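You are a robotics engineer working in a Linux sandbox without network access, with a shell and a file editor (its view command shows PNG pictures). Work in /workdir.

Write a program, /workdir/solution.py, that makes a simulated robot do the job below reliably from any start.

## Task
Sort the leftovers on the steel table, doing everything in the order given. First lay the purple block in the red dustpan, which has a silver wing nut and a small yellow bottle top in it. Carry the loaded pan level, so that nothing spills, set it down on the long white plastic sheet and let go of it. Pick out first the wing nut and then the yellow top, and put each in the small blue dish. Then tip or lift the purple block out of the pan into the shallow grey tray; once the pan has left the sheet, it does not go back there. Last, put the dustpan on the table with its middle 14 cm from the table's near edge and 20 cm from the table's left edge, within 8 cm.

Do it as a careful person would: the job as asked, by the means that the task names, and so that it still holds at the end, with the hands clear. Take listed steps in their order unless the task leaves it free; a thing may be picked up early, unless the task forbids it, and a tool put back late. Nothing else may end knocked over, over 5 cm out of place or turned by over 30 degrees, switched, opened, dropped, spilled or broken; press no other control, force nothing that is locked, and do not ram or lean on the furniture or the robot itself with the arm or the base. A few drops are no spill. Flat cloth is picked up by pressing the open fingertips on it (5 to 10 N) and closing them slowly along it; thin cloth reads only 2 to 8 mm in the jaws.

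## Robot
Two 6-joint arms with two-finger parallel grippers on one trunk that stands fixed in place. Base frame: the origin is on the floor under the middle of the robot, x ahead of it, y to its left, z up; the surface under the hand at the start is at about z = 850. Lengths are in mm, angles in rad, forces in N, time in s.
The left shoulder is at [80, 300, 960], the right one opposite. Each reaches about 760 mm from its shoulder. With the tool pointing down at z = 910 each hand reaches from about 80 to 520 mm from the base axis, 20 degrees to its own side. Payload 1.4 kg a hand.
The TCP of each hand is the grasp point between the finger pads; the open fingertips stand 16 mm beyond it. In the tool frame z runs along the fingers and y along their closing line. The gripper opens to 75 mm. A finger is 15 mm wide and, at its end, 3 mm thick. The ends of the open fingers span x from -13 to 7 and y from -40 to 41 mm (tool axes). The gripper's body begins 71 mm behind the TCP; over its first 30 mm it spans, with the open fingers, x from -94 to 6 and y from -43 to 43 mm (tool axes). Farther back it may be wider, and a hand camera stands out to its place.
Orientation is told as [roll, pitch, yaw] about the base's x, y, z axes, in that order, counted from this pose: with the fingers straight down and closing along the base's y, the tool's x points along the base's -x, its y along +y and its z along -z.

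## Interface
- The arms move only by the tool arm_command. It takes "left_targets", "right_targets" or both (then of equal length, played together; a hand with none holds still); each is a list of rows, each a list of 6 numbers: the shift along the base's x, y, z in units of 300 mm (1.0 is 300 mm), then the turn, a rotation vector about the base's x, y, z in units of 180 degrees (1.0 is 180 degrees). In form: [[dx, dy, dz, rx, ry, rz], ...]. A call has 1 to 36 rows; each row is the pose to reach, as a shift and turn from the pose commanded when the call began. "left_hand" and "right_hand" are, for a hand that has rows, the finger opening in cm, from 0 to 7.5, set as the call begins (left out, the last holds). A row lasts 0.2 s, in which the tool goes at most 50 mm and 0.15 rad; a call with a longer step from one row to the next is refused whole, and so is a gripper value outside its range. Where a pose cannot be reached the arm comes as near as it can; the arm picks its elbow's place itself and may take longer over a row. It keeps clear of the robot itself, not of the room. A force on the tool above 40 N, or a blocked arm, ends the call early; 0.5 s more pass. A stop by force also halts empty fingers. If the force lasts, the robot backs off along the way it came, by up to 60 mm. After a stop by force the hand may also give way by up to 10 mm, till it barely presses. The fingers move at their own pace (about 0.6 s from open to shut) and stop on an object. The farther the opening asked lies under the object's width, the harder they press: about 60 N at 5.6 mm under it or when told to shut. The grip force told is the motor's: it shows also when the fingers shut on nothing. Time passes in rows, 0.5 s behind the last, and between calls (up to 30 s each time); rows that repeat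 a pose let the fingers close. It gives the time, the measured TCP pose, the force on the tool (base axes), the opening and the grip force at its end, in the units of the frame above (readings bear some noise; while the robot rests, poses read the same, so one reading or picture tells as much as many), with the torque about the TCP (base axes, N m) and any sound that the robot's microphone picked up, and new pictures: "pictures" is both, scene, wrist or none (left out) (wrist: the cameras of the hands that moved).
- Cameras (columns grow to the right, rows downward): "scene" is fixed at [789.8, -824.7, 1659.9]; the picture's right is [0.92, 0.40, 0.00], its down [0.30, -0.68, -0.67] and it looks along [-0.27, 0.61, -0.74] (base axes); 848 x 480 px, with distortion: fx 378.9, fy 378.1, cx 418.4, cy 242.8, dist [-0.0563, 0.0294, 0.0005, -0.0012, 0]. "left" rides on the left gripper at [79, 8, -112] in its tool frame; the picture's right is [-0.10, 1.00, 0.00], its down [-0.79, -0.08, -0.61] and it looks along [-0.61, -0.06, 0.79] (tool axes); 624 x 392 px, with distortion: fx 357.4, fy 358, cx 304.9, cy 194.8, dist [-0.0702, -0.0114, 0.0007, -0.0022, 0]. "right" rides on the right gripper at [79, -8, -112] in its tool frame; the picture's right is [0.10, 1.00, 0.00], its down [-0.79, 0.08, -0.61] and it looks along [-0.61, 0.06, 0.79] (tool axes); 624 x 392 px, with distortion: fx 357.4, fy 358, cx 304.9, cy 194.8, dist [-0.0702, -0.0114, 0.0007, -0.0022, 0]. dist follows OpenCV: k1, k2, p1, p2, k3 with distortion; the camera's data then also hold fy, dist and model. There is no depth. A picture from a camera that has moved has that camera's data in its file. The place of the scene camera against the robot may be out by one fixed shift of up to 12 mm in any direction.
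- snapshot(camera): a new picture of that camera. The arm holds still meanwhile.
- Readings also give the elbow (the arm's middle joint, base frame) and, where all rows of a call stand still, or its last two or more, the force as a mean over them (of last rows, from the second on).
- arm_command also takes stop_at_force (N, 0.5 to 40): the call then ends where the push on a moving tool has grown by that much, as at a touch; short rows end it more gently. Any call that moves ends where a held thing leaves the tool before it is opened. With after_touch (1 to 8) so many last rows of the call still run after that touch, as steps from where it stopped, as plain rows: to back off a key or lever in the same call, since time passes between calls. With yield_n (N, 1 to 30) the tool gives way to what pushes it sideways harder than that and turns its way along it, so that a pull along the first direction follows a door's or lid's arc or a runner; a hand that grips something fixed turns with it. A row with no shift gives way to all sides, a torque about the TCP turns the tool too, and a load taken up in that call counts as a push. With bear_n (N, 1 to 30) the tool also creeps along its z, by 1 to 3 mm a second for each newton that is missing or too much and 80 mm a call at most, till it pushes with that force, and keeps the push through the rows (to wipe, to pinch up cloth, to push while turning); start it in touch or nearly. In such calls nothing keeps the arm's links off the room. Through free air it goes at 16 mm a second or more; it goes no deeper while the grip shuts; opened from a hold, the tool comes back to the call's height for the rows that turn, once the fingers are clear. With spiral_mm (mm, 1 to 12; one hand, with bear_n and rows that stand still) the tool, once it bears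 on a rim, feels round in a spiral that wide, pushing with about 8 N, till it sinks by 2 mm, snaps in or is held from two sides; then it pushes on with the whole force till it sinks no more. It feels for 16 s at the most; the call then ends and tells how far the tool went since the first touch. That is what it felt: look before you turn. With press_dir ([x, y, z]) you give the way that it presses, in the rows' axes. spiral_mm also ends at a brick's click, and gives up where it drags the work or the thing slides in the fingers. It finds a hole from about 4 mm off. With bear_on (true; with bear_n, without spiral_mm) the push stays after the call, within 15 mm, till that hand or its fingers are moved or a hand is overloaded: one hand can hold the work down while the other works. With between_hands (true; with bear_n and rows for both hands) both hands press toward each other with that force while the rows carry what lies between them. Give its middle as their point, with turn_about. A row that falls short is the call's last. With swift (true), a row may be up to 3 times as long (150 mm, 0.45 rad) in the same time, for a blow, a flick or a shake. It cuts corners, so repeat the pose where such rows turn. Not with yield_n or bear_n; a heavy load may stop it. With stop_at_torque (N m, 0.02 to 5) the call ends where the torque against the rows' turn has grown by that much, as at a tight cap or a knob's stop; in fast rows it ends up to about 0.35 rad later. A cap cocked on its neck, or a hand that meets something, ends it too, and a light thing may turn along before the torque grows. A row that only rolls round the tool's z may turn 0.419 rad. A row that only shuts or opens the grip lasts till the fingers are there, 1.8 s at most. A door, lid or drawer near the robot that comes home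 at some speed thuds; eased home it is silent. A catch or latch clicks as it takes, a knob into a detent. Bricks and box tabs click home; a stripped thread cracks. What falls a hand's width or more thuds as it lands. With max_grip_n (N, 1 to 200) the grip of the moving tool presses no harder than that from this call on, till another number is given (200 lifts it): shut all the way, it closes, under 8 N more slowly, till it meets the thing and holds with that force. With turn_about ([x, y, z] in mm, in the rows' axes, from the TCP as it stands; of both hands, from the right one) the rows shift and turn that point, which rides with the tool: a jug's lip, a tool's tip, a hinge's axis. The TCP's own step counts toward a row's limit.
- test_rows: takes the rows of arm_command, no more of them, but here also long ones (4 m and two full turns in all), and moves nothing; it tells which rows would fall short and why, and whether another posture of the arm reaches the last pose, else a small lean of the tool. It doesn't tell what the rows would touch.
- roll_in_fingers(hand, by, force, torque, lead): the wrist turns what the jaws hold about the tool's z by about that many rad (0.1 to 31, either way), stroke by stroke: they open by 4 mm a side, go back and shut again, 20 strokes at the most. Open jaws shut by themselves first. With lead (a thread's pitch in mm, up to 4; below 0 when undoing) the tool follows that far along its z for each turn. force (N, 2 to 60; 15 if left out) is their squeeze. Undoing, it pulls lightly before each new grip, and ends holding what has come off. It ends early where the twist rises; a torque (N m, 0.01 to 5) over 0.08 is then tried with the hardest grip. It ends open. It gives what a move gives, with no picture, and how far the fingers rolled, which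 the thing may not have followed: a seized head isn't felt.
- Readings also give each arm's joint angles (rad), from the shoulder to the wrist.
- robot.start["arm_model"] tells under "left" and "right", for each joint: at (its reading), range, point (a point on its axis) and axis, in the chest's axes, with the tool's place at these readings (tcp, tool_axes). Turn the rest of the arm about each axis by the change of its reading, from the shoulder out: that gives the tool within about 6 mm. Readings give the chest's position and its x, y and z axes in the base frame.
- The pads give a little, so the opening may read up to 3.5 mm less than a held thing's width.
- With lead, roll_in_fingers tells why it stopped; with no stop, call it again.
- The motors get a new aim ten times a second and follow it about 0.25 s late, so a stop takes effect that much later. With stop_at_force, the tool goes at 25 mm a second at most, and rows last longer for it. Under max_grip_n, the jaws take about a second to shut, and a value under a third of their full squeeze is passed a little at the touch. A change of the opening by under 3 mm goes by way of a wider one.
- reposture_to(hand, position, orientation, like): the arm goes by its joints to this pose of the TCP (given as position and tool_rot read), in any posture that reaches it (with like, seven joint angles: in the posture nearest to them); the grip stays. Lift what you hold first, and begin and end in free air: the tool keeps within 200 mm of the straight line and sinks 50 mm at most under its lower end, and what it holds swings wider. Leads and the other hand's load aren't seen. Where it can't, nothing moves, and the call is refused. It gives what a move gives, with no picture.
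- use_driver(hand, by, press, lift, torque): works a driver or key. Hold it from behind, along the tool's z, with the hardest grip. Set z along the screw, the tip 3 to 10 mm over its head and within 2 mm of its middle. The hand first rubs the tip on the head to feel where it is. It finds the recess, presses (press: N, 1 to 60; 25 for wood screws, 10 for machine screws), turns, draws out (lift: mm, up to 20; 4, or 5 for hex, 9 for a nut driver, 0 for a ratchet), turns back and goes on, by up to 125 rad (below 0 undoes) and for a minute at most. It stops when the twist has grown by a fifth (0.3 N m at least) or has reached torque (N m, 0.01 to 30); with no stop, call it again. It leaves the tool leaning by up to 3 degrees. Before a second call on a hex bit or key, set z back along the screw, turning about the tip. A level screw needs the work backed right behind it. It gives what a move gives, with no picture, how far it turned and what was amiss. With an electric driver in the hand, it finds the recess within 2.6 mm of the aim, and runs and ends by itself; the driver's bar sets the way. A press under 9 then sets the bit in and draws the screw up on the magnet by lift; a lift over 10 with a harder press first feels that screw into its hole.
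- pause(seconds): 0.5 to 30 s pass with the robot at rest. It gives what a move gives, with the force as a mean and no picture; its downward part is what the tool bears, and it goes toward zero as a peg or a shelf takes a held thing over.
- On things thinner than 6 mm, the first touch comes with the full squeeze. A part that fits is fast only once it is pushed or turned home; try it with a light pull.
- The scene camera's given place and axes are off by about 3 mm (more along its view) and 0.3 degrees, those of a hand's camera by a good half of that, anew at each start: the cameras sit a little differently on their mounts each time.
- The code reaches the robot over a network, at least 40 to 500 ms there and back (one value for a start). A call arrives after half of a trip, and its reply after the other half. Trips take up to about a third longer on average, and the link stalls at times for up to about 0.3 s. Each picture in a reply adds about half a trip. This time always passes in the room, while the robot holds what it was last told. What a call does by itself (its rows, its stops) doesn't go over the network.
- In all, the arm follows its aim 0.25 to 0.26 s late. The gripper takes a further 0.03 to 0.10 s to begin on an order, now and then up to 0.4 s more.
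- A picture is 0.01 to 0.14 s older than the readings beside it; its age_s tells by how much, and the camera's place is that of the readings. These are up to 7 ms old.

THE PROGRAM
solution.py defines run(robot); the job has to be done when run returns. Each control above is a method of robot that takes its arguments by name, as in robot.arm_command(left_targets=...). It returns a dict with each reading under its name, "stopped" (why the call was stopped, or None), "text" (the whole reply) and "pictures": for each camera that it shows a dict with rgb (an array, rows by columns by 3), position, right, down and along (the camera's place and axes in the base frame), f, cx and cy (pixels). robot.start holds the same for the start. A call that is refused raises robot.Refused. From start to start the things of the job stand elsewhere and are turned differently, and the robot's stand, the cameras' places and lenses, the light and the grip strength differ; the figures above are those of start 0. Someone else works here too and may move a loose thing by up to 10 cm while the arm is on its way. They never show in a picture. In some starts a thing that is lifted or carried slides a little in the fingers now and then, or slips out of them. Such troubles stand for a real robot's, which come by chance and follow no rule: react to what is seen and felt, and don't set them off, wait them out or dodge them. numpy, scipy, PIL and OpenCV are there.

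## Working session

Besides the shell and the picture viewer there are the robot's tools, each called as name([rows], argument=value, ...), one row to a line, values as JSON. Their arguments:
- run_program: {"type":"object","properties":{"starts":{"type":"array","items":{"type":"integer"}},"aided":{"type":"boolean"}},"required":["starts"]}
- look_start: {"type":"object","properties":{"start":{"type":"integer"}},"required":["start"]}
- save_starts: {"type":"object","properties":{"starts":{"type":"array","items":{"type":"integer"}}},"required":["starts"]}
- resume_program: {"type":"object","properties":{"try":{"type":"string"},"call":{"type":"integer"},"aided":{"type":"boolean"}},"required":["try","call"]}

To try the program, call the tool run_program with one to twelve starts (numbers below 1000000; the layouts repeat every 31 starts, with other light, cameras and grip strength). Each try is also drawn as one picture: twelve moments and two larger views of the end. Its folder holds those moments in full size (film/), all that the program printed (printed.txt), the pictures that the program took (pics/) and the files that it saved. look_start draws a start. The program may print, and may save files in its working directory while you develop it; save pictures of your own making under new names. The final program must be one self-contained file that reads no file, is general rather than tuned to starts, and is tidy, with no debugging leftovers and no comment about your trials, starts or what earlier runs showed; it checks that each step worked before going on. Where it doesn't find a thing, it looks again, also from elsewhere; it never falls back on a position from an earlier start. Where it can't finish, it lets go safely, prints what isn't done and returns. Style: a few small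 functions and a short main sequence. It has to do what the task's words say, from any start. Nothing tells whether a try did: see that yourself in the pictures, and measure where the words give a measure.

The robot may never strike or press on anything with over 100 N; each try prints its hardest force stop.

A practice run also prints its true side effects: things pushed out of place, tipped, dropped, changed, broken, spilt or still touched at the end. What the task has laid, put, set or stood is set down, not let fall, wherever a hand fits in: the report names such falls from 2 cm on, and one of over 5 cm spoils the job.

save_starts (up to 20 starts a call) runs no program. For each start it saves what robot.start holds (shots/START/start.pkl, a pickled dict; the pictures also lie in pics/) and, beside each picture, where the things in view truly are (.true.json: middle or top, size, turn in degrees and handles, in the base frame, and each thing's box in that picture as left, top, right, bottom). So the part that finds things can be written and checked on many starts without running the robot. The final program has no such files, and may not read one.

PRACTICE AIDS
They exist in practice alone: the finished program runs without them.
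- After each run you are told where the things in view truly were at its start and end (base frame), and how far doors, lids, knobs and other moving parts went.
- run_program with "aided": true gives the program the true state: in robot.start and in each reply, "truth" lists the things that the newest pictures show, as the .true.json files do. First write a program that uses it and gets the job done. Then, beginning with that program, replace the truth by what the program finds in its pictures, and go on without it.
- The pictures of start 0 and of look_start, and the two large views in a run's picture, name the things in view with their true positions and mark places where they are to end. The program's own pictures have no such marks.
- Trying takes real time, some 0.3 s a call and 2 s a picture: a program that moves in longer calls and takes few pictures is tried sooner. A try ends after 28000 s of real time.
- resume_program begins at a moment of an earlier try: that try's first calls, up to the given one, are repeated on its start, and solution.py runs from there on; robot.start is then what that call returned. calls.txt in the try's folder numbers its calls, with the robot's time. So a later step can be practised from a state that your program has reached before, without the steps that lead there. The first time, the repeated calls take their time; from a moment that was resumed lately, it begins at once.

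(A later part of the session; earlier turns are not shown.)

```bash
cd /workdir && cat part3_job.py
```

```text
# ---------------------------------------------------------------- finding things

LOOSE, SUPPORTS = (BLOCK, NUT, TOP), (PAN, DISH, TRAY, SHEET)


class Unfinished(Exception):
    """The job cannot go on, for the reason given."""


class Slipped(Exception):
    """The held thing has left the fingers."""


class Cell:
    """The robot at its table, and the latest known pose of each thing."""

    def __init__(self, robot):
        self.robot = robot
        self.left, self.right = self.arms = Arm(robot, "left"), Arm(robot, "right")
        self.scene_shift, self.places = np.zeros(3), {}

    def support(self, thing):
        """What a thing lies in or on; None is the table."""
        first = SUPPORTS.index(thing) + 1 if thing in SUPPORTS else 0
        for below in SUPPORTS[first:]:
            if thing in self.places and below in self.places:
                x, y, _ = apply(inv(self.places[below]), self.places[thing][:3, 3])
                if cv2.pointPolygonTest(np.float32(below.face[:, :2]), (x, y), True) > 5:
                    return below
        return None

    def note(self, thing, pose):
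        """Records that a thing lies level at or under this pose, along with what it contains."""
        contents = {other: inv(self.places[thing]) @ self.places[other]
                    for other in LOOSE if self.support(other) is thing}
        place = level(pose)
        if thing.turns[1] == 90 and place[:2, 0] @ self.places.get(thing, place)[:2, 0] < 0:
            place = place @ frame(yaw=180)
        self.places[thing] = place
        below = self.support(thing)
        place[2, 3] = self.places[below][2, 3] + FLOOR if below else TABLE_Z
        self.places.update({other: place @ inside for other, inside in contents.items()})

    def obstacles(self, *spared):
        """Points along the upper edges of the known things."""
        return np.vstack([apply(pose, along(PAN_WALLS if thing is PAN else ring(thing.face), 5)[0])
                          for thing, pose in self.places.items()
                          if thing not in (SHEET, CORNER, *spared)])

    def view(self, arm=None, play=(20, 20, 4, 1.5, 1.5, 10)):
        """A new picture from a hand's camera, or without a hand from the scene camera."""
        camera = arm.side if arm else "scene"
        picture = self.robot.snapshot(camera=camera)["pictures"][camera]
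        if arm:
            view = View(picture, arm.pose @ inv(arm.read_pose), play, arm)
            view.hide(arm.hulls()[:3], 9)
        else:
            view = View(picture, frame(self.scene_shift), (20, 20, 0, 0, 0, 10))
            view.hide(self.left.hulls() + self.right.hulls(), 2)
        return view

    def views(self, arm):
        """Pictures from more and more places; a hand with a load only draws back, and stays low."""
        yield self.view()
        if arm and arm.holding:
            arm.move(shifted(arm.pose, x=(self.places[CORNER] - arm.pose)[0, 3] + 70), speed=25)
            yield self.view(arm)
            yield self.view()
        for x, y in ((0, 0), (0, -130), (0, 130), (150, -130), (150, 130)):
            for other in self.arms:
                if not other.holding:
                    other.travel(shifted(other.lookout, x, y, -x / 3))
                    yield self.view(other)
            yield self.view()

    def sight(self, view, thing):
        """Notes a thing if this picture shows it; its size tells how high the hand truly is."""
        expected = self.places.get(thing)
        area = WORK_AREA if expected is None else expected[:2, 3] + [[-130], [130]]
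        pose = detect(view, thing, area, expected)
        if pose is None:
            return False
        self.note(thing, pose)
        if view.arm and thing.edges is not None:
            view.pose[2, 3] += view.arm.correct_height((self.places[thing] - pose)[2, 3])
        return True

    def locate(self, arm, *things, also=()):
        """Finds things anew; tells whether the hand saw them all from where it was."""
        if arm:
            view = self.view(arm)
            wanted = [thing for thing in (*SUPPORTS, *LOOSE, CORNER) if thing in (*things, *also)]
            things = [thing for thing in wanted if not self.sight(view, thing) and thing in things]
            if not things:
                return True
        for view in self.views(arm):
            things = [thing for thing in things if not self.sight(view, thing)]
            if not things:
                return False
        raise Unfinished(f"the {things[0].name} can't be found")

    def calibrate(self, arm, pan):
        """Measures how a hand is turned against its readings, by the level pan's known heading."""
        arm.overlook(pan)
        view = self.view(arm, play=(30, 30, 5, 4, 4, 10))
        seen = detect(view, PAN, pan[:2, 3] + [[-130], [130]], pan)
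        if seen is not None and np.trace((pan @ inv(seen))[:3, :3]) > 1 + 2 * np.cos(0.2):
            read, true = arm.read_pose, pan @ inv(seen) @ arm.read_pose
            true = shifted(true, *(apply(read, WRIST) - apply(true, WRIST)))
            arm.joint_error = joints_for(arm.side, true) - joints_for(arm.side, read)


# ---------------------------------------------------------------- planning

FINGER_SIDES = ConvexHull(FINGER).equations
PINCH = np.array([2, 0, -8])                           # where the fingertips hold a low thing
PAN_GRIP = np.array([-27, 121, 9])                     # on the left wall, abreast of the weight
CARRY_HEIGHT, PAN_HEIGHT = 41, 22


def clearance(hand, gap, obstacles):
    """How far the fingers and the hand's camera keep from some points."""
    points = apply(inv(hand), obstacles)
    camera = np.linalg.norm(points - CAMERA, axis=1).min() - 42
    points[:, 1] = np.abs(points[:, 1]) - gap / 2
    return min(camera, (points @ FINGER_SIDES[:, :3].T + FINGER_SIDES[:, 3]).max(axis=1).min())


def cheapest(arm, options, gap, obstacles, name):
    """Of (cost, hand pose) pairs, the reachable pose that is best once crowding is counted."""
    best, least = None, np.inf
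    for cost, hand in sorted(options, key=lambda option: option[0]):
        if cost < least and arm.reaches(hand):
            cost += np.interp(clearance(hand, gap, obstacles), (-30, 0, 4, 12), (30, 3, 0.8, 0))
            cost += sum(not arm.reaches(shifted(hand, z=z)) for z in (15, 30, 45)) / 2
            if cost < least:
                best, least = hand, cost
    if best is None:
        raise Unfinished(f"the {name} is out of the {arm.side} arm's reach")
    return best


def pinching(point, yaw, lean, roll):
    """The hand's pose with its fingertips on a point."""
    return at_height(frame(point, yaw, lean, roll) @ frame(-PINCH), point[2] - TABLE_Z)


def plan_grasp(cell, arm, thing, container):
    """The hand's pose for gripping a thing, leaning enough to reach the container with it."""
    place, beyond = cell.places[thing], cell.places[container][:3, 3] + (0, 0, CARRY_HEIGHT)
    points = {PAN: [PAN_GRIP], BLOCK: np.outer((0, -12, 12, -24, 24), (1, 0, 0))}
    skews = {PAN: [0], BLOCK: range(-21, 22, 7), NUT: range(-40, 41, 10), TOP: range(0, 180, 10)}
    slants = product(range(30, 46, 5), [0]) if thing is PAN else product(range(10, 51, 5), (0, -7, 7))
    heading, present = angles(place)[0], angles(arm.pose)[0]
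    options = []
    for lean, roll in slants:
        base = abs(lean - 20) / 15 + abs(roll) / 4
        base += 2 * (not arm.reaches(pinching(beyond, 0, lean, roll)))
        for point, flip, skew in product(points.get(thing, [(0, 0, 0)]), (0, 180), skews[thing]):
            yaw = (heading + flip + skew + 180) % 360 - 180
            cost = (abs(yaw) / 200 + abs(yaw - present) / 100 + abs(point[0]) / 15
                    + abs(skew) / {BLOCK: 6, NUT: 20}.get(thing, np.inf))
            options.append((base + cost, pinching(apply(place, point), yaw, lean, roll)))
    return cheapest(arm, options, thing.opening, cell.obstacles(thing), thing.name)


def plan_release(cell, arm, container):
    """The hand's pose that lays the held thing on a free spot in a container."""
    thing = arm.holding
    spots = {PAN: product((-30, -40, 0, 20), (2, *range(-80, 81, 20))),
             DISH: product((-12, 12), [0]),            # between the small parts that lie in it
             TRAY: product((0, -20, -40, 20, 40), (0, -30, -60, 30, 60))}[container]
    spots = np.array(list(spots))
    height = FLOOR + 10 * (container is DISH)
    obstacles, present = cell.obstacles(thing), angles(arm.pose)[0]
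    options = []
    for spot, turn in product(spots, range(0, 360, 15)):
        goal = cell.places[container] @ frame((*spot, height), turn)
        hand = goal @ inv(arm.held)
        room = (np.abs(apply(inv(goal), obstacles)) - thing.face[2])[:, :2].max(axis=1).min()
        cost = (np.interp(room, (-25, 0, 5, 22), (40, 10, 4, 0))
                + np.linalg.norm(spot - spots[0]) / 50 + distance(hand, arm.pose) / 200
                + abs(angles(hand)[0]) / 90 + abs(angles(hand)[0] - present) / 120
                + 3 * (thing is NUT) * np.cos(np.radians(turn)) ** 2)   # leaves the other spot free
        options += [(cost + lean / 3, hand @ frame(lean=lean)) for lean in (0, 15)]
    return cheapest(arm, options, arm.gap + 10, obstacles, container.name)


def route(pan, start, goal):
    """Hand poses that carry a thing low, crossing the pan's walls where they are lowest."""
    ends = apply(inv(pan), [start[:3, 3], goal[:3, 3]])[:, 1]
    way = np.sign(ends[1] - ends[0])
    poses = [start]
    for wall in (-122 * way, 122 * way):
        if min(ends) < wall < max(ends):
            for pose, y in ((start, wall - 68 * way), (goal, wall + 68 * way)):
                poses.append(frame(apply(pan, (-105, y, 0)), *angles(pose)))
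    return [at_height(pose, CARRY_HEIGHT) for pose in (*poses, goal)]


def spot_on_sheet(cell):
    """The pan's pose near the sheet's middle, clear of other things and near the right arm."""
    cell.locate(cell.right, SHEET, TRAY, DISH)
    others = cKDTree(cell.obstacles(PAN, *LOOSE)[:, :2])
    foot = along(ring(PAN_FOOT), 5)[0]

    def cost(pose):
        room = others.query(apply(pose, foot)[:, :2])[0].min()
        stretch = distance(pose, frame(SHOULDERS["right"])) - 540
        return distance(pose, cell.places[SHEET]) + 4 * max(0, 25 - room) + 1.5 * max(0, stretch)

    middle = frame(cell.places[SHEET][:3, 3] + (0, 0, FLOOR))
    return min((shifted(middle, *way) for way in product(range(-40, 11, 5), range(-30, 41, 5))),
               key=cost)


# ---------------------------------------------------------------- handling

def check_hold(cell, arm):
    """Notes where the held thing would land, and raises Slipped if it has."""
    cell.note(arm.holding, arm.pose @ arm.held)
    if arm.gap < arm.holding.widths[0]:
        raise Slipped


def go_above(cell, arm, target, slack=6):
    """Goes above a pose, and as far behind it as the hand's camera needs to see what is there."""
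    back = angles(target)[1] + (0 if arm.holding else 15)
    above = shifted(target, *-back * level(target)[:2, 0])
    if arm.holding:
        above[0, 3] = max(above[0, 3], cell.places[CORNER][0, 3] + 40)    # stays over the table
    above = at_height(above, CARRY_HEIGHT if arm.holding else HOVER)
    if alike(arm.pose, above, slack):
        return
    if not arm.holding:
        arm.travel(above)
        return
    for pose in route(cell.places[PAN], arm.pose, above):
        if not alike(arm.pose, pose, 6):
            arm.settle(pose, speed=25, tolerance=5)
            check_hold(cell, arm)


def approach(cell, arm, thing, plan):
    """Goes above a planned pose, until a look at the thing from there leaves the plan as it is."""
    target = plan()
    for _ in range(4):
        go_above(cell, arm, target)
        near = [other for other in LOOSE
                if other is not arm.holding and distance(cell.places[other], target) < 130]
        seen = cell.locate(arm, thing, also=near)
        previous, target = target, plan()
        if (seen or thing is TRAY) and alike(previous, target, 16):
            break
    go_above(cell, arm, target, slack=25)
    return target


def straddle(cell, arm, thing, grasp):
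    """Lowers the open fingers round a thing; tells whether it then lies between them."""
    for _ in range(3):
        aimed_at = cell.places[thing]
        arm.settle(shifted(grasp, z=35 if thing is PAN else 24))
        if thing is PAN:
            arm.move(grasp, speed=10)
            cell.sight(cell.view(arm), thing)
        else:
            arm.touch_down(grasp)
            cell.sight(cell.view(arm, play=(20, 20, 0.5, 1.5, 1.5, 10)), thing)
        grasp = shifted(grasp, *(cell.places[thing] - aimed_at)[:2, 3])
        ahead, aside, _ = np.abs(apply(inv(level(arm.pose)), grasp[:3, 3]))
        if ahead < {BLOCK: 15, PAN: 7}.get(thing, 3) and aside < 6:
            return True
        if max(ahead, aside) > 15:
            break
        arm.move(shifted(arm.pose, z=20))
    return False


def pick(cell, arm, thing, container):
    """Grips a thing where it lies; tells whether the jaws then read its width."""
    arm.rise()
    arm.grip(thing.opening)
    grasp = approach(cell, arm, thing, lambda: plan_grasp(cell, arm, thing, container))
    if not straddle(cell, arm, thing, grasp):
        return False
    arm.grip(0, thing.squeeze)
    if not thing.widths[0] < arm.gap < thing.widths[1]:
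        arm.grip(thing.opening)
        return False
    x, _, z = apply(inv(level(arm.pose)), cell.places[thing][:3, 3])
    arm.holding = thing
    arm.held = inv(arm.pose) @ level(arm.pose) @ frame((x, -PAN_GRIP[1] * (thing is PAN), z))
    return True


def release(arm):
    """Opens the fingers a little and draws them straight up."""
    arm.grip(arm.gap + (20 if arm.holding is PAN else 10))
    arm.holding = None
    arm.rise()


def deliver(cell, arm, container):
    """Carries the held thing to a container and lowers it in."""
    goal = approach(cell, arm, container, lambda: plan_release(cell, arm, container))
    if container is DISH:
        arm.settle(at_height(goal, 29), tolerance=2)
        arm.move(goal, speed=8)
    else:
        arm.settle(at_height(goal, 32), tolerance=5)
        arm.touch_down(goal)
    check_hold(cell, arm)


def transfer(cell, arm, thing, container):
    """Puts a thing into a container, and begins again until it is seen to lie there."""
    for _ in range(6):
        if not pick(cell, arm, thing, container):
            continue
        with suppress(Slipped):
            deliver(cell, arm, container)
        release(arm)
        go_above(cell, arm, arm.pose)
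        left_at = cell.places.pop(thing)
        cell.locate(arm, container)
        cell.note(thing, left_at)
        if thing is NUT and cell.support(NUT) is DISH:  # it may be hidden among the small parts
            cell.sight(cell.view(arm), NUT)
        else:
            cell.locate(arm, thing)
        if cell.support(thing) is container:
            return
    raise Unfinished(f"the {thing.name} did not get into the {container.name}")


def carry_level(cell, arm, goal):
    """Carries the pan low in short steps, levelling it by sight after each, and lowers it."""
    here = level(arm.pose @ arm.held)
    here[2, 3] = TABLE_Z + PAN_HEIGHT
    for _ in range(12):
        arm.settle(here @ inv(arm.held), speed=15, tolerance=5)
        check_hold(cell, arm)
        pose, share = fit_edges(cell.view(arm, play=(8, 3, 8, 3, 6, 2)), PAN, arm.pose @ arm.held)
        if share > 0.5:
            arm.held = inv(arm.pose) @ pose
        if distance(here, goal) < 1:
            break
        if apply(arm.pose @ arm.held, PAN_FOOT)[:, 2].min() > TABLE_Z + 10:
            share = 1 / np.ceil(distance(here, goal) / 100)
            here = nudged(here, (*share * (goal - here)[:2, 3], 0, 0, 0, -share * angles(here)[0]))
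    here[2, 3] = goal[2, 3]
    arm.move(here @ inv(arm.held), speed=8)
    arm.sag = np.zeros(6)
    arm.move(shifted(here, z=-2) @ inv(arm.held), speed=8)
    check_hold(cell, arm)


def move_pan(cell, find_goal):
    """Stands the pan at its goal, and begins again until it is seen to be there."""
    arm = cell.left
    for _ in range(5):
        if not pick(cell, arm, PAN, PAN):
            continue
        goal = find_goal()
        with suppress(Slipped):
            carry_level(cell, arm, goal)
        release(arm)
        arm.overlook(cell.places[PAN])
        cell.locate(arm, PAN)
        on_sheet = goal[2, 3] > TABLE_Z and cell.support(PAN) is SHEET
        if on_sheet or distance(cell.places[PAN], goal) < 30:
            arm.travel(arm.lookout)
            return
    raise Unfinished("the dustpan did not get to its place")


# ---------------------------------------------------------------- the job

def survey(cell):
    for arm in cell.arms:
        arm.travel(arm.lookout)
        arm.grip(2)
    cell.locate(None, PAN)
    pan = cell.places[PAN]
    cell.calibrate(cell.right, pan)
    cell.right.travel(cell.right.lookout)
    cell.calibrate(cell.left, pan)
    for thing in (NUT, TOP):
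        cell.note(thing, pan)
    cell.locate(cell.left, PAN, NUT, TOP)
    cell.scene_shift[:2] = np.clip((cell.places[PAN] - pan)[:2, 3], -20, 20)
    cell.left.travel(cell.left.lookout)
    cell.locate(cell.left, CORNER, BLOCK)
    cell.locate(cell.right, SHEET, TRAY, DISH)


def pan_to_sheet(cell):
    move_pan(cell, lambda: spot_on_sheet(cell))
    cell.right.overlook(cell.places[PAN])
    cell.locate(cell.right, PAN, also=LOOSE)


def pan_to_corner(cell):
    cell.right.travel(cell.right.lookout)
    move_pan(cell, lambda: frame(apply(cell.places[CORNER], (140, -200, 0))))


def withdraw(cell):
    """Sets down whatever is still held, and takes both hands clear."""
    for arm in cell.arms:
        with suppress(cell.robot.Refused):
            if arm.holding:
                arm.touch_down(shifted(arm.pose, z=TABLE_Z + 10 - (arm.pose @ arm.held)[2, 3]))
                release(arm)
            arm.travel(arm.lookout)


def run(robot):
    cell = Cell(robot)
    steps = [("find the things", lambda: survey(cell)),
             ("lay the block in the pan", lambda: transfer(cell, cell.left, BLOCK, PAN)),
             ("set the pan on the sheet", lambda: pan_to_sheet(cell)),
             ("put the wing nut in the dish", lambda: transfer(cell, cell.right, NUT, DISH)),
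             ("put the yellow top in the dish", lambda: transfer(cell, cell.right, TOP, DISH)),
             ("lift the block into the tray", lambda: transfer(cell, cell.right, BLOCK, TRAY)),
             ("put the pan in its place", lambda: pan_to_corner(cell))]
    try:
        while steps:
            steps[0][1]()
            steps.pop(0)
    except (Unfinished, robot.Refused) as reason:
        print(f"Stopped: {reason}. Not done: {'; '.join(name for name, _ in steps)}.")
        withdraw(cell)
```

```bash
cd /workdir && cat debug.py && cat build.sh summ.sh show.sh && ./show.sh 017_start17 | head -50
```

```text
# ======== development only
import pickle as _pk, traceback as _tb, time as _time
np.set_printoptions(precision=1, suppress=True, linewidth=200)
_NAMES = {PAN:('dustpan',180,(-38,0,-32)),SHEET:('white acrylic offcut',90,(0,-15,-1)),DISH:('dish for end caps',0,(0,0,-4)),TRAY:('tray for cut strokes',0,(0,0,-3)),BLOCK:('purple acrylic block',0,(0,0,-6)),NUT:('wing nut',0,(0,0,-9)),TOP:('yellow bottle top',0,(0,0,-5)),CORNER:('bare back strip of the steel table',90,(-145,970,0))}
_D = dict(truth={}, views=[], out=None, n=0, last={})
def _say(*a): print(*a, file=_D['out'], flush=True)
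def _true(th, T=None):
    n, dy, off = _NAMES[th]; t = (_D['truth'] if T is None else T).get(n)
    return None if t is None else frame(t.get('centre', t.get('top')), t.get('yaw', 0) - dy) @ frame(off)
def _fmt(p): return 'None' if p is None else f"{p[:3,3].round().astype(int)}{angles(p).round().astype(int)}"
def _err(th, p, T=None):
    T = _true(th, T)
    if p is None or T is None: return None
    per = 180 if th.turns[1] == 90 else 360
    return np.r_[(p - T)[:3, 3], (angles(p)[0] - angles(T)[0] + per / 2) % per - per / 2]
class _Robot:
    def __init__(s, r): s.r = r; s.start = r.start; s.Refused = r.Refused; s.note(r.start)
    def note(s, r):
        for t in r.get('truth') or []:
            _D['truth'][t['name']] = t
            if t['name'] == 'silicone end cap' and t.get('tilt', 0) > 20 and not _D.get('cap'): _D['cap'] = 1; _say('        CAP TILTED', t)
            if t['name'] in [v[0] for v in _NAMES.values()]:
                now = np.r_[t.get('centre', t.get('top')), t.get('yaw', 0) % 360, t.get('tilt', 0)]; old = _D['last'].setdefault(t['name'], now)
                if np.abs(now - old).max() > 1.5 and not (_D.get('pan') and t['name'] != 'dustpan'): _say('        TRUE', t['name'][:9], now.astype(int), t.get('foot_top_z', [0])[0]); _D['last'][t['name']] = now
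        return r
    def snapshot(s, **k): _D['n'] += 1; return s.note(s.r.snapshot(**k))
    def arm_command(s, **k):
        _D['n'] += 1; r = s.note(s.r.arm_command(**k))
        if r['stopped']: _say('    STOPPED', r['stopped'])
        return r
def _wrap(owner, name, before=None, after=None):
    f = owner[name] if isinstance(owner, dict) else getattr(owner, name)
    def g(*a, **k):
        if before: before(*a, **k)
        r = f(*a, **k)
        if after: after(r, *a, **k)
        return r
    owner.__setitem__(name, g) if isinstance(owner, dict) else setattr(owner, name, g)
def _view(v, cell, arm=None, **k):
    v.i = len(_D['views']); v.cam = arm.side if arm else 'scene'
    lens = dict(v.lens); lens['rgb'] = cv2.imencode('.png', np.asarray(lens['rgb']))[1]
    _D['views'].append(dict(cam=v.cam, lens=lens, pose=v.pose.copy(), play=v.play, free=np.packbits(v.free > 0, axis=1), truth=dict(_D['truth']), det=[], call=_D['n'], places={t.name: p for t, p in cell.places.items()}, hand=arm and arm.pose))
def _det(p, view, thing, *a):
    _D['views'][view.i]['det'].append((thing.name, a, p)); _D['views'][view.i].setdefault('poses', []).append(view.pose.copy())
    _say(f'    see v{view.i} {view.cam[0]} {thing.name[-7:]}', _fmt(p), 'err', _err(thing, p), *_D.pop('q', []))
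_run = run
def run(robot):
    _D['out'] = open('dev.txt', 'w'); G = globals(); t0 = _time.time()
    _wrap(Cell, 'view', after=_view); _wrap(G, 'detect', after=_det)
    _wrap(G, 'match_outline', after=lambda r, *a: _D.setdefault('q', []).append(f'm{r[1]:.2f}'))
    _wrap(G, 'fit_edges', after=lambda r, v, th, p: _D.setdefault('q', []).append(f'f{r[1]:.2f}') if v.play[0] > 10 else _say(f'    held v{v.i}', _fmt(p), '->', _fmt(r[0]), round(r[1], 2)))
    _wrap(Arm, 'move', after=lambda r, s, T, *a, **k: _say(f"  #{_D['n']} {s.side[0]} move", _fmt(T), 'err', (s.pose - T)[:3, 3], (angles(s.pose) - angles(T)).round().astype(int), 'gap', s.gap, 'h', round(s.height_error)))
    _wrap(Arm, 'grip', after=lambda r, s, g, *a: _say(f"  #{_D['n']} {s.side[0]} grip", round(g), '->', s.gap, s.read('grasp_force')))
    _wrap(Cell, 'calibrate', after=lambda r, c, arm, *a: _say('CALIB', arm.side, np.degrees(arm.joint_error), c.scene_shift))
    for n in ('survey', 'transfer', 'move_pan', 'pick', 'deliver', 'carry_level', 'release'):
        _wrap(G, n, before=lambda *a, n=n: _say(n.upper(), *[x.name for x in a if isinstance(x, Thing)]))
    _wrap(G, 'carry_level', before=lambda *a: _D.update(pan=1), after=lambda *a: _D.update(pan=0))
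    def _rel(r, c, arm, cont):
        a, b = _true(arm.holding), _true(cont)
        if a is not None and b is not None: _say('REL', arm.holding.name[-5:], (inv(b) @ a)[:3, 3].round().astype(int), 'believed', (inv(c.places[cont]) @ arm.pose @ arm.held)[:3, 3].round().astype(int))
    _wrap(G, 'deliver', after=_rel)
    try: _run(_Robot(robot))
    except Exception: _say(_tb.format_exc()); print(_tb.format_exc()[-600:])
    _say('END real', round(_time.time() - t0), 'cpu', round(_time.process_time())); _pk.dump(_D['views'], open('views.pkl', 'wb'))
#!/bin/bash
# build.sh dev|final
cd /workdir; cat part1_see.py part2_arm.py part3_job.py > solution.py
[ "$1" = dev ] && cat debug.py >> solution.py
python3 -c "exec(open('solution.py').read())" && wc -l solution.py
#!/bin/bash
# summ.sh PREFIX : one short summary per run
for d in /workdir/runs/$1*; do r=$(basename $d); t=$(sed -E 's/\[ +/[/g; s/ +\]/]/g; s/ +/ /g; s/^ //' $d/dev.txt)
echo "$r picks:" $(echo "$t" | grep ^PICK | cut -c6-6 | tr -d '\n') "views" $(echo "$t" | grep -o 'see v[0-9]*' | tail -n 1 | cut -c6-) "stops" $(echo "$t" | grep -c STOPPED) $(echo "$t" | grep -E '^(REL |CAP|Trace)' | sed 's/REL //; s/ believed /~/' | cut -c1-60 | tr '\n' ' '); done
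#!/bin/bash
# show.sh RUN [from] [to] : compact dev log
sed -E 's/\[ +/[/g; s/ +\]/]/g; s/\. / /g; s/\.\]/]/g; s/ +/ /g; s/^ //' /workdir/runs/$1*/dev.txt | sed -n "${2:-1},${3:-\$}p"
SURVEY
#1 l move [287 578 936][0 0 1] err [0.6 -0.3 -3.5] [0 0 0] gap 74.9 h 0
#2 l move [300 300 1050][0 10 0] err [0.1 0.7 0.8] [0 0 0] gap 74.9 h 0
#3 l grip 2 -> 2.3 0.2
#4 r move [398 -298 936][1 0 0] err [-1.5 0.6 -2.1] [0 0 0] gap 74.9 h 0
#5 r move [300 -300 1050][0 10 0] err [0.7 -1 1] [-1 0 0] gap 74.9 h 0
#6 r grip 2 -> 3.0 0.1
see v0 s dustpan [492 202 850][1 0 0] err [-17.8 2.2 0 0.5] m1.13 f0.73 f0.26
#8 r move [360 49 1030][49 32 0] err [-1.2 -0.8 0] [0 0 0] gap 3.0 h 0
see v1 r dustpan [517 206 855][-1 0 2] err [6.8 6.1 5.5 -0.7] f0.94
CALIB right [0 0.4 -0.8 1.7 -0 1.5] [0 0 0]
#10 r move [300 -300 1050][0 10 0] err [0 0 0.5] [0 0 0] gap 3.0 h 0
#11 l move [317 242 1030][-13 30 0] err [-0.9 0.2 -0.2] [0 0 0] gap 2.3 h 0
see v2 l dustpan [516 198 864][-1 2 0] err [6.5 -2.2 14.3 -0.8] f0.99
CALIB left [0 0.6 -0.7 2.3 0.5 1.2] [0 0 0]
see v3 l dustpan [511 204 857][0 0 0] err [1.2 3.6 6.6 0.5] f0.99
see v3 l ing nut [510 143 854][90 0 0] err [0.2 2.6 0 0]
see v3 l low top [511 263 854][177 0 0] err [1.4 3 0 87]
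#14 l move [300 300 1050][0 10 0] err [-0.7 -0.1 -2.4] [0 0 0] gap 2.3 h -7
see v4 l e block [501 413 844][-54 0 0] err [3.2 11.3 -5.8 -0.2] m1.11 f1.00 f0.36
see v4 l corner None err None m0.53
see v5 s corner [314 -342 850][-11 0 0] err [14 -862 0 -11.5] m0.91
see v6 r ue dish [361 -236 843][-82 0 -2] err [0 -3.5 -6.7 0.6] m0.99 f1.00 f0.43
see v6 r ey tray [449 -462 850][78 0 0] err [3 -4 0 -0.3] m0.76
see v6 r e sheet [494 -57 850][0 0 0] err [-6 -7 0 -0.1] m0.91
TRANSFER purple block dustpan
PICK purple block dustpan
#18 l grip 68 -> 68.3 0.1
#19 l move [478 445 937][-54 20 0] err [-0.2 -0.6 1] [0 0 0] gap 68.3 h -1
see v7 l e block [498 411 850][-54 -1 0] err [0.2 8.9 0.4 0.2] f1.00
#21 l move [495 415 891][-54 20 0] err [-0.3 -0.8 2] [0 0 0] gap 68.3 h -1
#22 l move [495 415 860][-54 20 0] err [-0.4 -0.5 7.8] [0 0 0] gap 68.0 h -1
see v8 l e block None err None f0.51 m0.42 f0.51 f0.00
TRUE purple ac [500 404 856 126 0] 850.0
#24 l grip 0 -> 49.2 54.8
DELIVER dustpan
TRUE purple ac [499 404 891 126 1] 884.0
#25 l move [496 415 908][-54 20 0] err [-0.9 0.2 -4.8] [0 0 -1] gap 49.2 h -2
TRUE purple ac [408 379 892 126 1] 886.0
#26 l move [405 393 908][-54 20 0] err [-0.6 -0.4 -3.6] [0 0 -1] gap 49.2 h -2
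TRUE purple ac [411 259 892 180 2] 884.0
#27 l move [406 257 908][0 20 0] err [-2.5 0.3 -3.4] [0 -1 0] gap 49.2 h -2
TRUE purple ac [464 209 892 180 2] 884.0
#28 l move [457 205 908][0 20 0] err [-2 -0.4 -2.9] [0 0 0] gap 49.2 h -2
see v9 l dustpan [508 198 854][1 0 0] err [-1.5 -1.6 4 0.6] f0.97
see v9 l ing nut None err None
see v9 l low top None err None
TRUE purple ac [482 204 889 180 2] 881.0
#30 l move [474 200 899][1 20 0] err [-1.4 -0.1 -1] [0 0 0] gap 49.2 h -6
TRUE purple ac [487 204 860 180 1] 853.0
```

```bash
cd /workdir && cat dv.py && python3 dv.py 017_start17 4 5 && grep -h "corner" runs/01[2-7]*/dev.txt | sed -E 's/\[ +/[/g; s/ +\]/]/g; s/ +/ /g' | cut -c1-110
```

```text
"""offline access to logged views"""
import glob,pickle,sys
exec(''.join(open('/workdir/'+f).read() for f in('part1_see.py','part2_arm.py','part3_job.py','debug.py')))
from lib import save,tile
THINGS={t.name:t for t in _NAMES}
def views(run): return pickle.load(open(glob.glob(f'/workdir/runs/{run}/views.pkl')[0],'rb'))
def mk(d):
    lens=dict(d['lens']); lens['rgb']=cv2.imdecode(lens['rgb'],1)
    v=View(lens,np.eye(4),d['play']); v.pivot=d['hand'] if d['hand'] is not None else np.eye(4); v.pose=d['pose']; v.free=np.float32(np.unpackbits(d['free'],axis=1)); return v
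def overlay(v,dets):
    im=v.lens['rgb'].copy(); im[cv2.morphologyEx(v.free,cv2.MORPH_GRADIENT,np.ones((2,2)))>0]=(255,128,0)
    for th,p in dets:
        if p is None: continue
        E=th.edges if th.edges is not None else th.outline if th.outline is not None else ring(th.face*(1,1,.5))
        for u in v.project(apply(p,along(E,3)[0])):
            if abs(u).max()<2000: cv2.circle(im,tuple(np.round(u).astype(int)),0,(0,255,0),-1)
    return im
if __name__=='__main__':
    ims=[]
    for a in sys.argv[1:]:
        if not a.isdigit(): V=views(a); continue
        d=V[int(a)]; im=overlay(mk(d),[(THINGS[n],p) for n,_,p in d['det']]); im=im[:392,:624] if d['cam']!='scene' else im[44:436,112:736].copy()
        cv2.putText(im,a,(5,20),0,.7,(255,255,0),2); ims.append(im)
    save('/tmp/a.png',tile(ims,2 if len(ims)>1 else 1))
 see v2 l corner [395 522 850][1 0 0] err [-5. 2. 0. 0.7] m0.83
 see v4 l corner [353 474 850][1 0 0] err [3. 4. 0. 0.7] m0.95
 see v5 l corner [359 471 850][-1 0 0] err [9. 1. 0. -0.6] m0.97
 see v4 l corner [401 423 850][1 0 0] err [1. 3. 0. 0.7] m0.96
 see v4 l corner [350 471 850][-1 0 0] err [0. 1. 0. -0.6] m0.95
 see v4 l corner [353 471 850][1 0 0] err [3. 1. 0. 0.7] m0.96
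 see v4 l corner [395 516 850][1 0 0] err [-5. -4. 0. 0.7] m0.83
 see v4 l corner [350 474 850][1 0 0] err [0. 4. 0. 0.7] m0.91
 see v4 l corner [401 417 850][1 0 0] err [1. -3. 0. 0.7] m0.97
 see v4 l corner [395 420 850][1 0 0] err [-5. 0. 0. 0.7] m0.97
 see v4 l corner [404 426 850][1 0 0] err [4. 6. 0. 0.7] m0.96
 see v4 l corner [350 471 850][1 0 0] err [0. 1. 0. 0.7] m0.95
 see v4 l corner [401 525 850][1 0 0] err [1. 5. 0. 0.7] m0.81
 see v4 l corner [401 417 850][1 0 0] err [1. -3. 0. 0.7] m0.97
 see v4 l corner [356 471 850][-1 0 0] err [6. 1. 0. -0.6] m0.86
 see v4 l corner None err None m0.53
 see v5 s corner [314 -342 850][-11 0 0] err [14. -862. 0. -11.5] m0.91
 see v4 l corner [398 471 850][1 0 0] err [-2. 1. 0. 0.7] m0.93
 see v4 l corner [401 474 850][1 0 0] err [1. 4. 0. 0.7] m0.97
 see v4 l corner [407 426 850][-1 0 0] err [7. 6. 0. -0.6] m0.96
```

View /tmp/a.png

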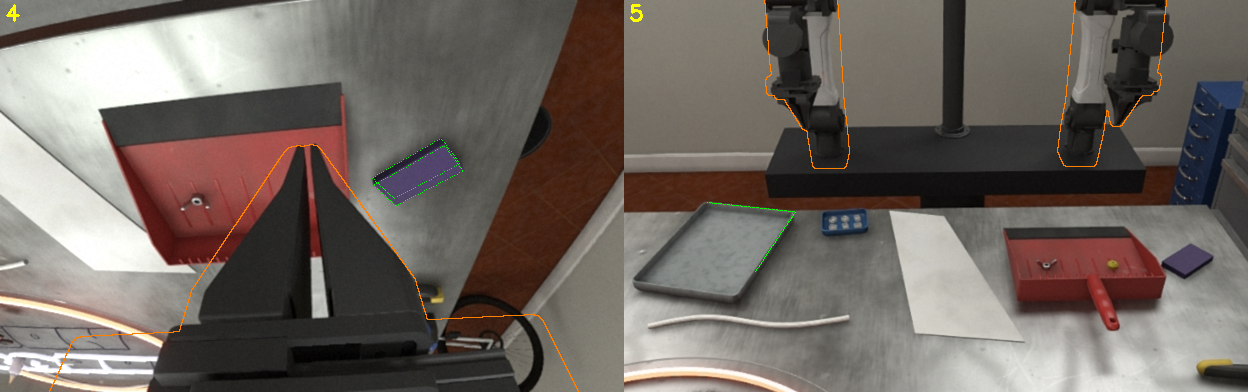

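```bash
cd /workdir && ./show.sh 017_start11 | grep -vE '^#[0-9]+ [lr] move' | sed -n 12,120p | cut -c1-120
```

```text
see v4 l e block None err None m0.26
see v4 l corner [401 417 850][1 0 0] err [1 -3 0 0.7] m0.97
see v5 s e block [586 303 850][85 0 0] err [2.5 2.6 0 0.9] m1.08 f1.00 f0.38
see v6 r ue dish [438 -360 850][9 -2 0] err [0.9 0.3 -0.4 -0.4] m0.80 f1.00 f0.53
see v6 r ey tray None err None m0.48
see v6 r e sheet None err None m0.55
see v7 s ey tray [629 -438 850][0 0 0] err [9 -8 0 0.1] m0.90
see v7 s e sheet [554 -171 850][1 0 0] err [3.7 -6 0 0.4] m0.96
TRANSFER purple block dustpan
PICK purple block dustpan
#19 l grip 68 -> 68.3 0.1
see v8 l e block [588 306 848][84 0 0] err [5.2 6 -1.7 0.4] f1.00
see v9 l e block [589 300 850][84 -2 -1] err [5.9 -0.5 -0.2 -0.2] f0.63 m0.62 f0.64 f0.31
TRUE purple ac [584 303 856 256 0] 850.0
#25 l grip 0 -> 49.8 53.7
DELIVER dustpan
TRUE purple ac [582 303 893 256 0] 887.0
TRUE purple ac [504 293 892 256 1] 885.0
TRUE purple ac [512 152 895 180 2] 888.0
TRUE purple ac [551 100 895 180 2] 887.0
see v10 l dustpan [612 101 848][0 0 0] err [1.9 1.4 -2.4 0.3] f0.96
see v10 l ing nut [549 122 854][55 0 0] err [-61.3 81.7 0 -34.6]
see v10 l low top [612 161 854][-169 0 0] err [2.2 1.5 0 -79.2]
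TRUE purple ac [552 51 893 195 1] 887.0
see v11 l dustpan [612 103 850][0 0 -1] err [2.2 2.9 -0.2 -0] f0.94
see v11 l ing nut None err None
see v11 l low top [612 163 854][-148 0 0] err [2.4 2.7 0 -58.3]
TRUE purple ac [586 58 884 194 1] 877.0
TRUE purple ac [602 51 871 194 4] 861.0
TRUE wing nut [626 36 865 102 32] 846.0
REL block [-8 -49 15] believed [-16 -46 4]
RELEASE
TRUE purple ac [605 62 860 204 0] 853.0
TRUE wing nut [649 41 859 213 114] 849.0
#35 l grip 60 -> 59.6 0.1
see v12 l dustpan [613 102 838][0 0 0] err [3.2 2.4 -12.1 0.2] f0.92
see v13 l e block [618 65 848][25 2 0] err [12.7 2.8 -5.8 1.1] f0.91
MOVE_PAN
PICK dustpan dustpan
#40 l grip 36 -> 35.7 0.1
see v14 l dustpan [616 102 855][0 1 0] err [5.6 1.5 5.1 0.1] f0.99
see v14 l ing nut [658 44 854][117 0 0] err [9 2.5 4 84]
see v14 l low top [617 161 854][163 0 0] err [6.6 0.9 0 73]
see v15 l dustpan [612 103 849][0 0 0] err [2.3 2.7 -0.7 0.1] f0.82 m0.49 f0.64 f0.36
#46 l grip 0 -> 2.7 53.6
see v16 r ue dish [438 -359 850][9 -2 0] err [1.2 1 -0.5 -0.3] f1.00
see v16 r ey tray [616 -433 850][2 0 0] err [-4 -3 0 2.2] m0.49
see v16 r e sheet [553 -163 850][1 0 0] err [2.7 2 0 0.4] m0.56
CARRY_LEVEL
TRUE dustpan [645 101 885 180 2] 846.0
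TRUE dustpan [644 103 887 180 3] 846.0
TRUE dustpan [644 105 889 180 3] 846.0
TRUE dustpan [642 104 890 180 3] 848.0
held v17 [605 105 864][0 -2 1] -> [605 105 863][0 -2 1] 0.84
TRUE dustpan [644 104 893 180 2] 854.0
TRUE dustpan [647 103 898 180 1] 863.0
held v18 [610 104 870][0 0 0] -> [612 104 869][0 0 0] 0.84
TRUE dustpan [626 19 904 180 1] 869.0
held v19 [590 19 875][0 0 0] -> [591 19 874][0 0 0] 0.82
TRUE dustpan [605 -69 904 180 1] 868.0
held v20 [570 -67 874][0 0 0] -> [573 -68 874][0 0 0] 0.82
TRUE dustpan [581 -157 903 179 2] 865.0
held v21 [548 -154 875][-1 -1 0] -> [546 -154 876][-1 -2 -1] 0.82
TRUE dustpan [581 -157 887 180 2] 849.0
TRUE dustpan [583 -157 885 180 1] 851.0
RELEASE
TRUE purple ac [539 -195 863 204 0] 856.0
TRUE wing nut [583 -216 862 213 114] 852.0
TRUE yellow bo [545 -97 862 90 0] 857.0
#64 l grip 23 -> 22.7 0.1
see v22 l dustpan [545 -155 856][-1 0 -1] err [1.1 1.7 2.8 -1] f0.96
see v23 r dustpan [549 -155 855][0 0 0] err [4.8 2 1.5 -0.5] f0.96
see v23 r e block [549 -192 854][23 0 0] err [10.4 2.7 -2.9 -0.5] f1.00
see v23 r ing nut [591 -216 858][-170 0 0] err [7.5 -0.5 5 -22.9]
see v23 r low top [555 -92 858][-154 0 0] err [10.1 5.1 1 -64.2]
TRANSFER wing nut blue dish
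PICK wing nut blue dish
#71 r grip 44 -> 44.5 0.0
see v24 r e block [543 -197 860][23 0 0] err [4.4 -1.6 3.5 -0.9] f1.00
see v24 r ing nut [585 -220 858][-163 0 0] err [2.3 -3.8 5 -16.2]
see v24 r low top [550 -98 858][51 0 0] err [5.2 -1.5 1 -38.8]
TRUE purple ac [547 -192 863 204 1] 856.0
see v25 r ing nut [569 -225 858][-163 0 0] err [-14 -8.9 5 -15.3]
PICK wing nut blue dish
#78 r grip 44 -> 44.5 0.2
see v26 r e block [552 -194 847][23 -1 -1] err [4.6 -1.6 -9.9 -0.5] f1.00
see v26 r ing nut [585 -220 858][-160 0 0] err [1.9 -3.8 5 -12.1]
see v26 r low top [550 -98 858][54 0 0] err [5.2 -1.4 1 -35.9]
TRUE purple ac [554 -189 863 204 1] 856.0
see v27 r ing nut [568 -226 858][-166 0 0] err [-15.1 -10.1 5 -18.5]
PICK wing nut blue dish
#85 r grip 44 -> 44.5 0.0
see v28 r e block [558 -191 848][24 -1 -1] err [4.4 -2.1 -9.3 -0.2] f1.00
see v28 r ing nut [584 -220 858][-162 0 0] err [1.2 -3.9 5 -13.8]
see v28 r low top [550 -99 858][54 0 0] err [4.7 -1.9 1 -36.1]
see v29 r e block [559 -189 856][24 -1 1] err [5 -0.3 -1.4 0.1] f1.00
see v29 r ing nut [585 -219 858][-161 0 0] err [2.4 -3 5 -13.5]
see v29 r low top [550 -97 858][58 0 0] err [5.2 0.2 1 -32.3]
TRUE purple ac [563 -187 862 205 1] 856.0
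TRUE wing nut [584 -216 862 209 114] 852.0
see v30 r ing nut [569 -226 858][-167 0 0] err [-14.6 -9.9 5 -16.4]
PICK wing nut blue dish
#95 r grip 44 -> 44.5 0.0
see v31 r e block [566 -189 848][24 -1 -2] err [3.3 -2.1 -9.2 -1.1] f1.00
see v31 r ing nut [584 -221 858][-164 0 0] err [-0.3 -4.6 5 -13.4]
TRUE purple ac [566 -185 862 205 1] 856.0
see v32 r ing nut [571 -219 858][66 0 0] err [-13.3 -2.6 5 37]
PICK wing nut blue dish
#102 r grip 44 -> 44.5 0.0
```

```bash
cd /workdir && python3 dv.py 017_start11 10 11 24 25 && ./show.sh 017_start11 | grep -vE '^#[0-9]+ [lr] move' | sed -n 121,140p | cut -c1-120
```

```text
see v33 r e block [571 -184 846][24 -1 -1] err [5.4 1.2 -10.9 -0.7] f0.95
see v33 r ing nut [595 -221 858][174 0 0] err [11.2 -4.6 5 -35]
see v33 r low top [551 -95 858][72 0 0] err [5.7 2.2 1 -18.4]
see v34 r e block [573 -180 856][25 0 0] err [7.3 5.2 -1.3 0.2] f1.00
see v34 r ing nut [599 -218 858][105 0 0] err [15.2 -2.1 5 76]
see v35 r e block [568 -185 860][24 0 1] err [1.5 -0.3 2.6 -0.8] f1.00
see v35 r ing nut [585 -210 858][87 0 0] err [1.2 5.9 5 58]
see v35 r low top None err None
see v36 r e block [572 -182 857][24 0 0] err [6.5 3.1 0.3 -0.9] f0.97
see v36 r ing nut [596 -220 858][87 0 0] err [12.2 -3.6 5 58]
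see v36 r low top [552 -92 858][73 0 0] err [6.6 4.8 1 -17.1]
TRUE purple ac [565 -177 863 205 1] 856.0
TRUE wing nut [586 -216 862 214 114] 852.0
see v37 r ing nut None err None
see v38 r ing nut None err None
TRUE wing nut [588 -224 865 229 78] 854.0
#119 r grip 0 -> 10.4 29.9
DELIVER blue dish
TRUE wing nut [588 -224 895 229 78] 884.0
TRUE wing nut [436 -209 894 229 78] 883.0
```

View /tmp/a.png

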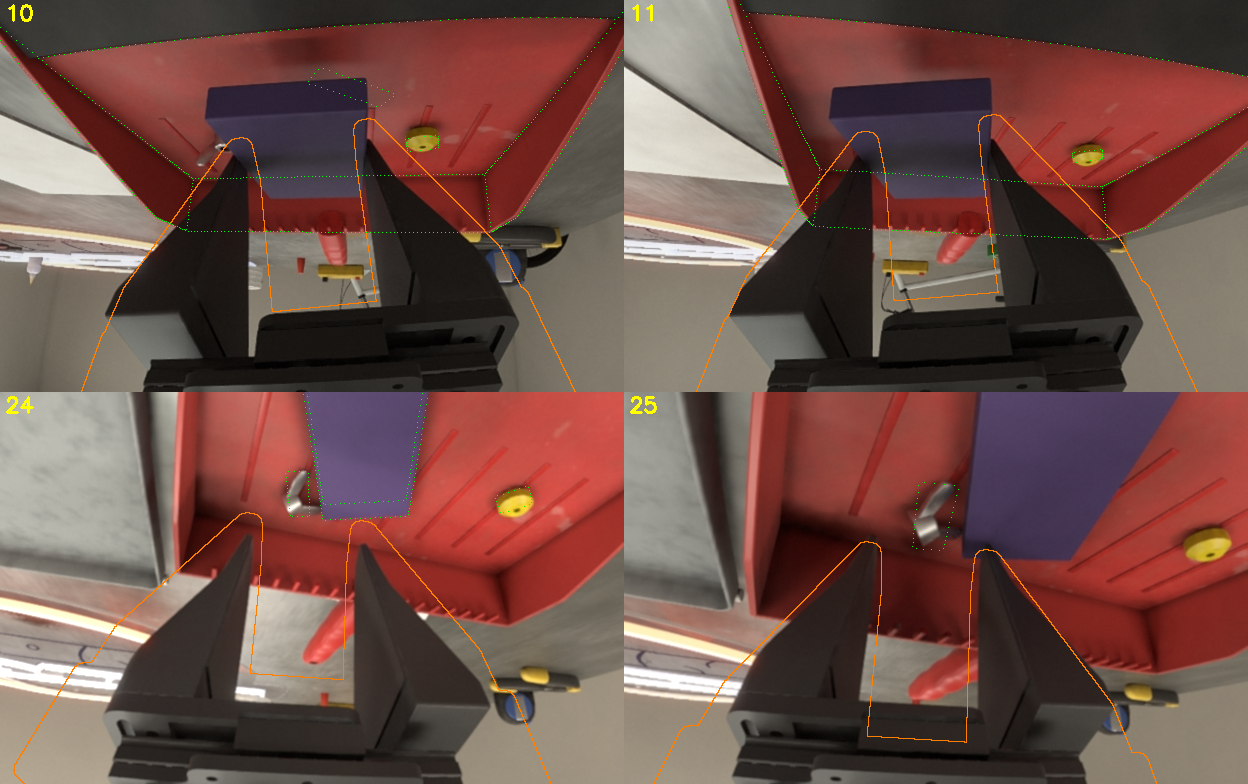

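```bash
cd /workdir && cat nut_data.py | head -40; ls runs | tail -n 45 | tr '\n' ' '; nproc
```

```text
"""collects nut candidates (true, false) over logged views -> /tmp/nut.pkl ; shows the worst false ones"""
from dv import *; from dv import _true
out=[]
for f in sorted(glob.glob('/workdir/runs/*/views.pkl')):
  run=f.split('/')[-2]
  if run<sys.argv[1] or run[:3]=='015': continue
  for i,d in enumerate(views(run)):
    T=_true(NUT,d['truth']); 
    if i<3 or T is None or (T[2,3]>866) or not (any(n in('wing nut','dustpan','yellow top') for n,_,_ in d['det'])): continue
    v=mk(d); v.pose=d.get('poses',[v.pose])[-1]; area=T[:2,3]+[[-130],[130]]; z=T[2,3]
    for k in range(2):
        p,*sc=match_nut(v,area,z); u=v.project(apply(p,(0,0,9))); rng=np.linalg.norm(p[:3,3]-v.pose[:3,3])
        e=np.linalg.norm(u-v.project(apply(T,(0,0,9))))*rng/358; w=int(30*358/rng)+1
        crop=cv2.resize(cv2.getRectSubPix(v.lens['rgb'],(2*w,2*w),tuple(map(float,np.clip(u,0,900)))),(100,100),interpolation=cv2.INTER_CUBIC)
        good=e<22 and k==0
        c=np.exp(2j*np.pi*np.arange(24)/24); circ=lambda im,r:sample(im,v.project(apply(p,np.c_[r*c.real,r*c.imag,np.full(24,9)])[None]))[0]
        sur=circ(v.white,14); F=[np.median(circ(v.hsv[...,1],4.5)),np.ptp(np.percentile(sur,[20,80])),np.median(circ(v.white,4.5))-np.median(sur),np.percentile(circ(v.white,4.5)-circ(v.white,9),25),np.median(circ(v.white,4.5))]
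        out.append(dict(F=F,run=run,i=i,cam=d['cam'],good=good,sc=sc,rng=rng,crop=crop,dish=d['truth']['wing nut']['centre'][0]<_true(PAN,d['truth'])[0,3]-75,yaw=(angles(p)[0]-angles(T)[0]+90)%180-90))
        if not good: break
        cv2.circle(v.free,tuple(u.astype(int)),int(24*358/rng),0,-1)
pickle.dump(out,open('/tmp/nut.pkl','wb'))
def sheet(L):
    for o in L: cv2.putText(o['crop'],' '.join(f'{s*100:.0f}' for s in o['sc'])+f" {o['rng']:.0f}",(1,10),0,.38,(0,255,0),1)
    return [o['crop'] for o in L]
G=[o for o in out if o['good'] and not o['dish'] and o['cam']!='scene']; B=[o for o in out if not o['good']]
key=lambda o:o['sc'][0]
save('/tmp/a.png',tile(sheet(sorted(G,key=key)[:24])+sheet(sorted(B,key=key)[::-1][:24]),12))
print(len(G),len(B),np.percentile([o['sc'] for o in G],[5,10,25,50],axis=0).T*100,np.percentile([o['sc'] for o in B],[50,90,97,100],axis=0).T*100)
003_start4 004_start4 005_start24 006_start24 007_start1 007_start2 007_start24 007_start5 007_start55 011_start1 011_start17 011_start32 011_start40 011_start5 011_start63 012_start5 013_start2 013_start3 014_start6 014_start7 014_start8 014_start9 015_start10 015_start11 015_start12 015_start14 015_start17 015_start6 015_start8 015_start9 016_start10 016_start11 016_start12 016_start6 016_start8 016_start9 017_start11 017_start14 017_start17 017_start19 017_start26 017_start6 2
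```

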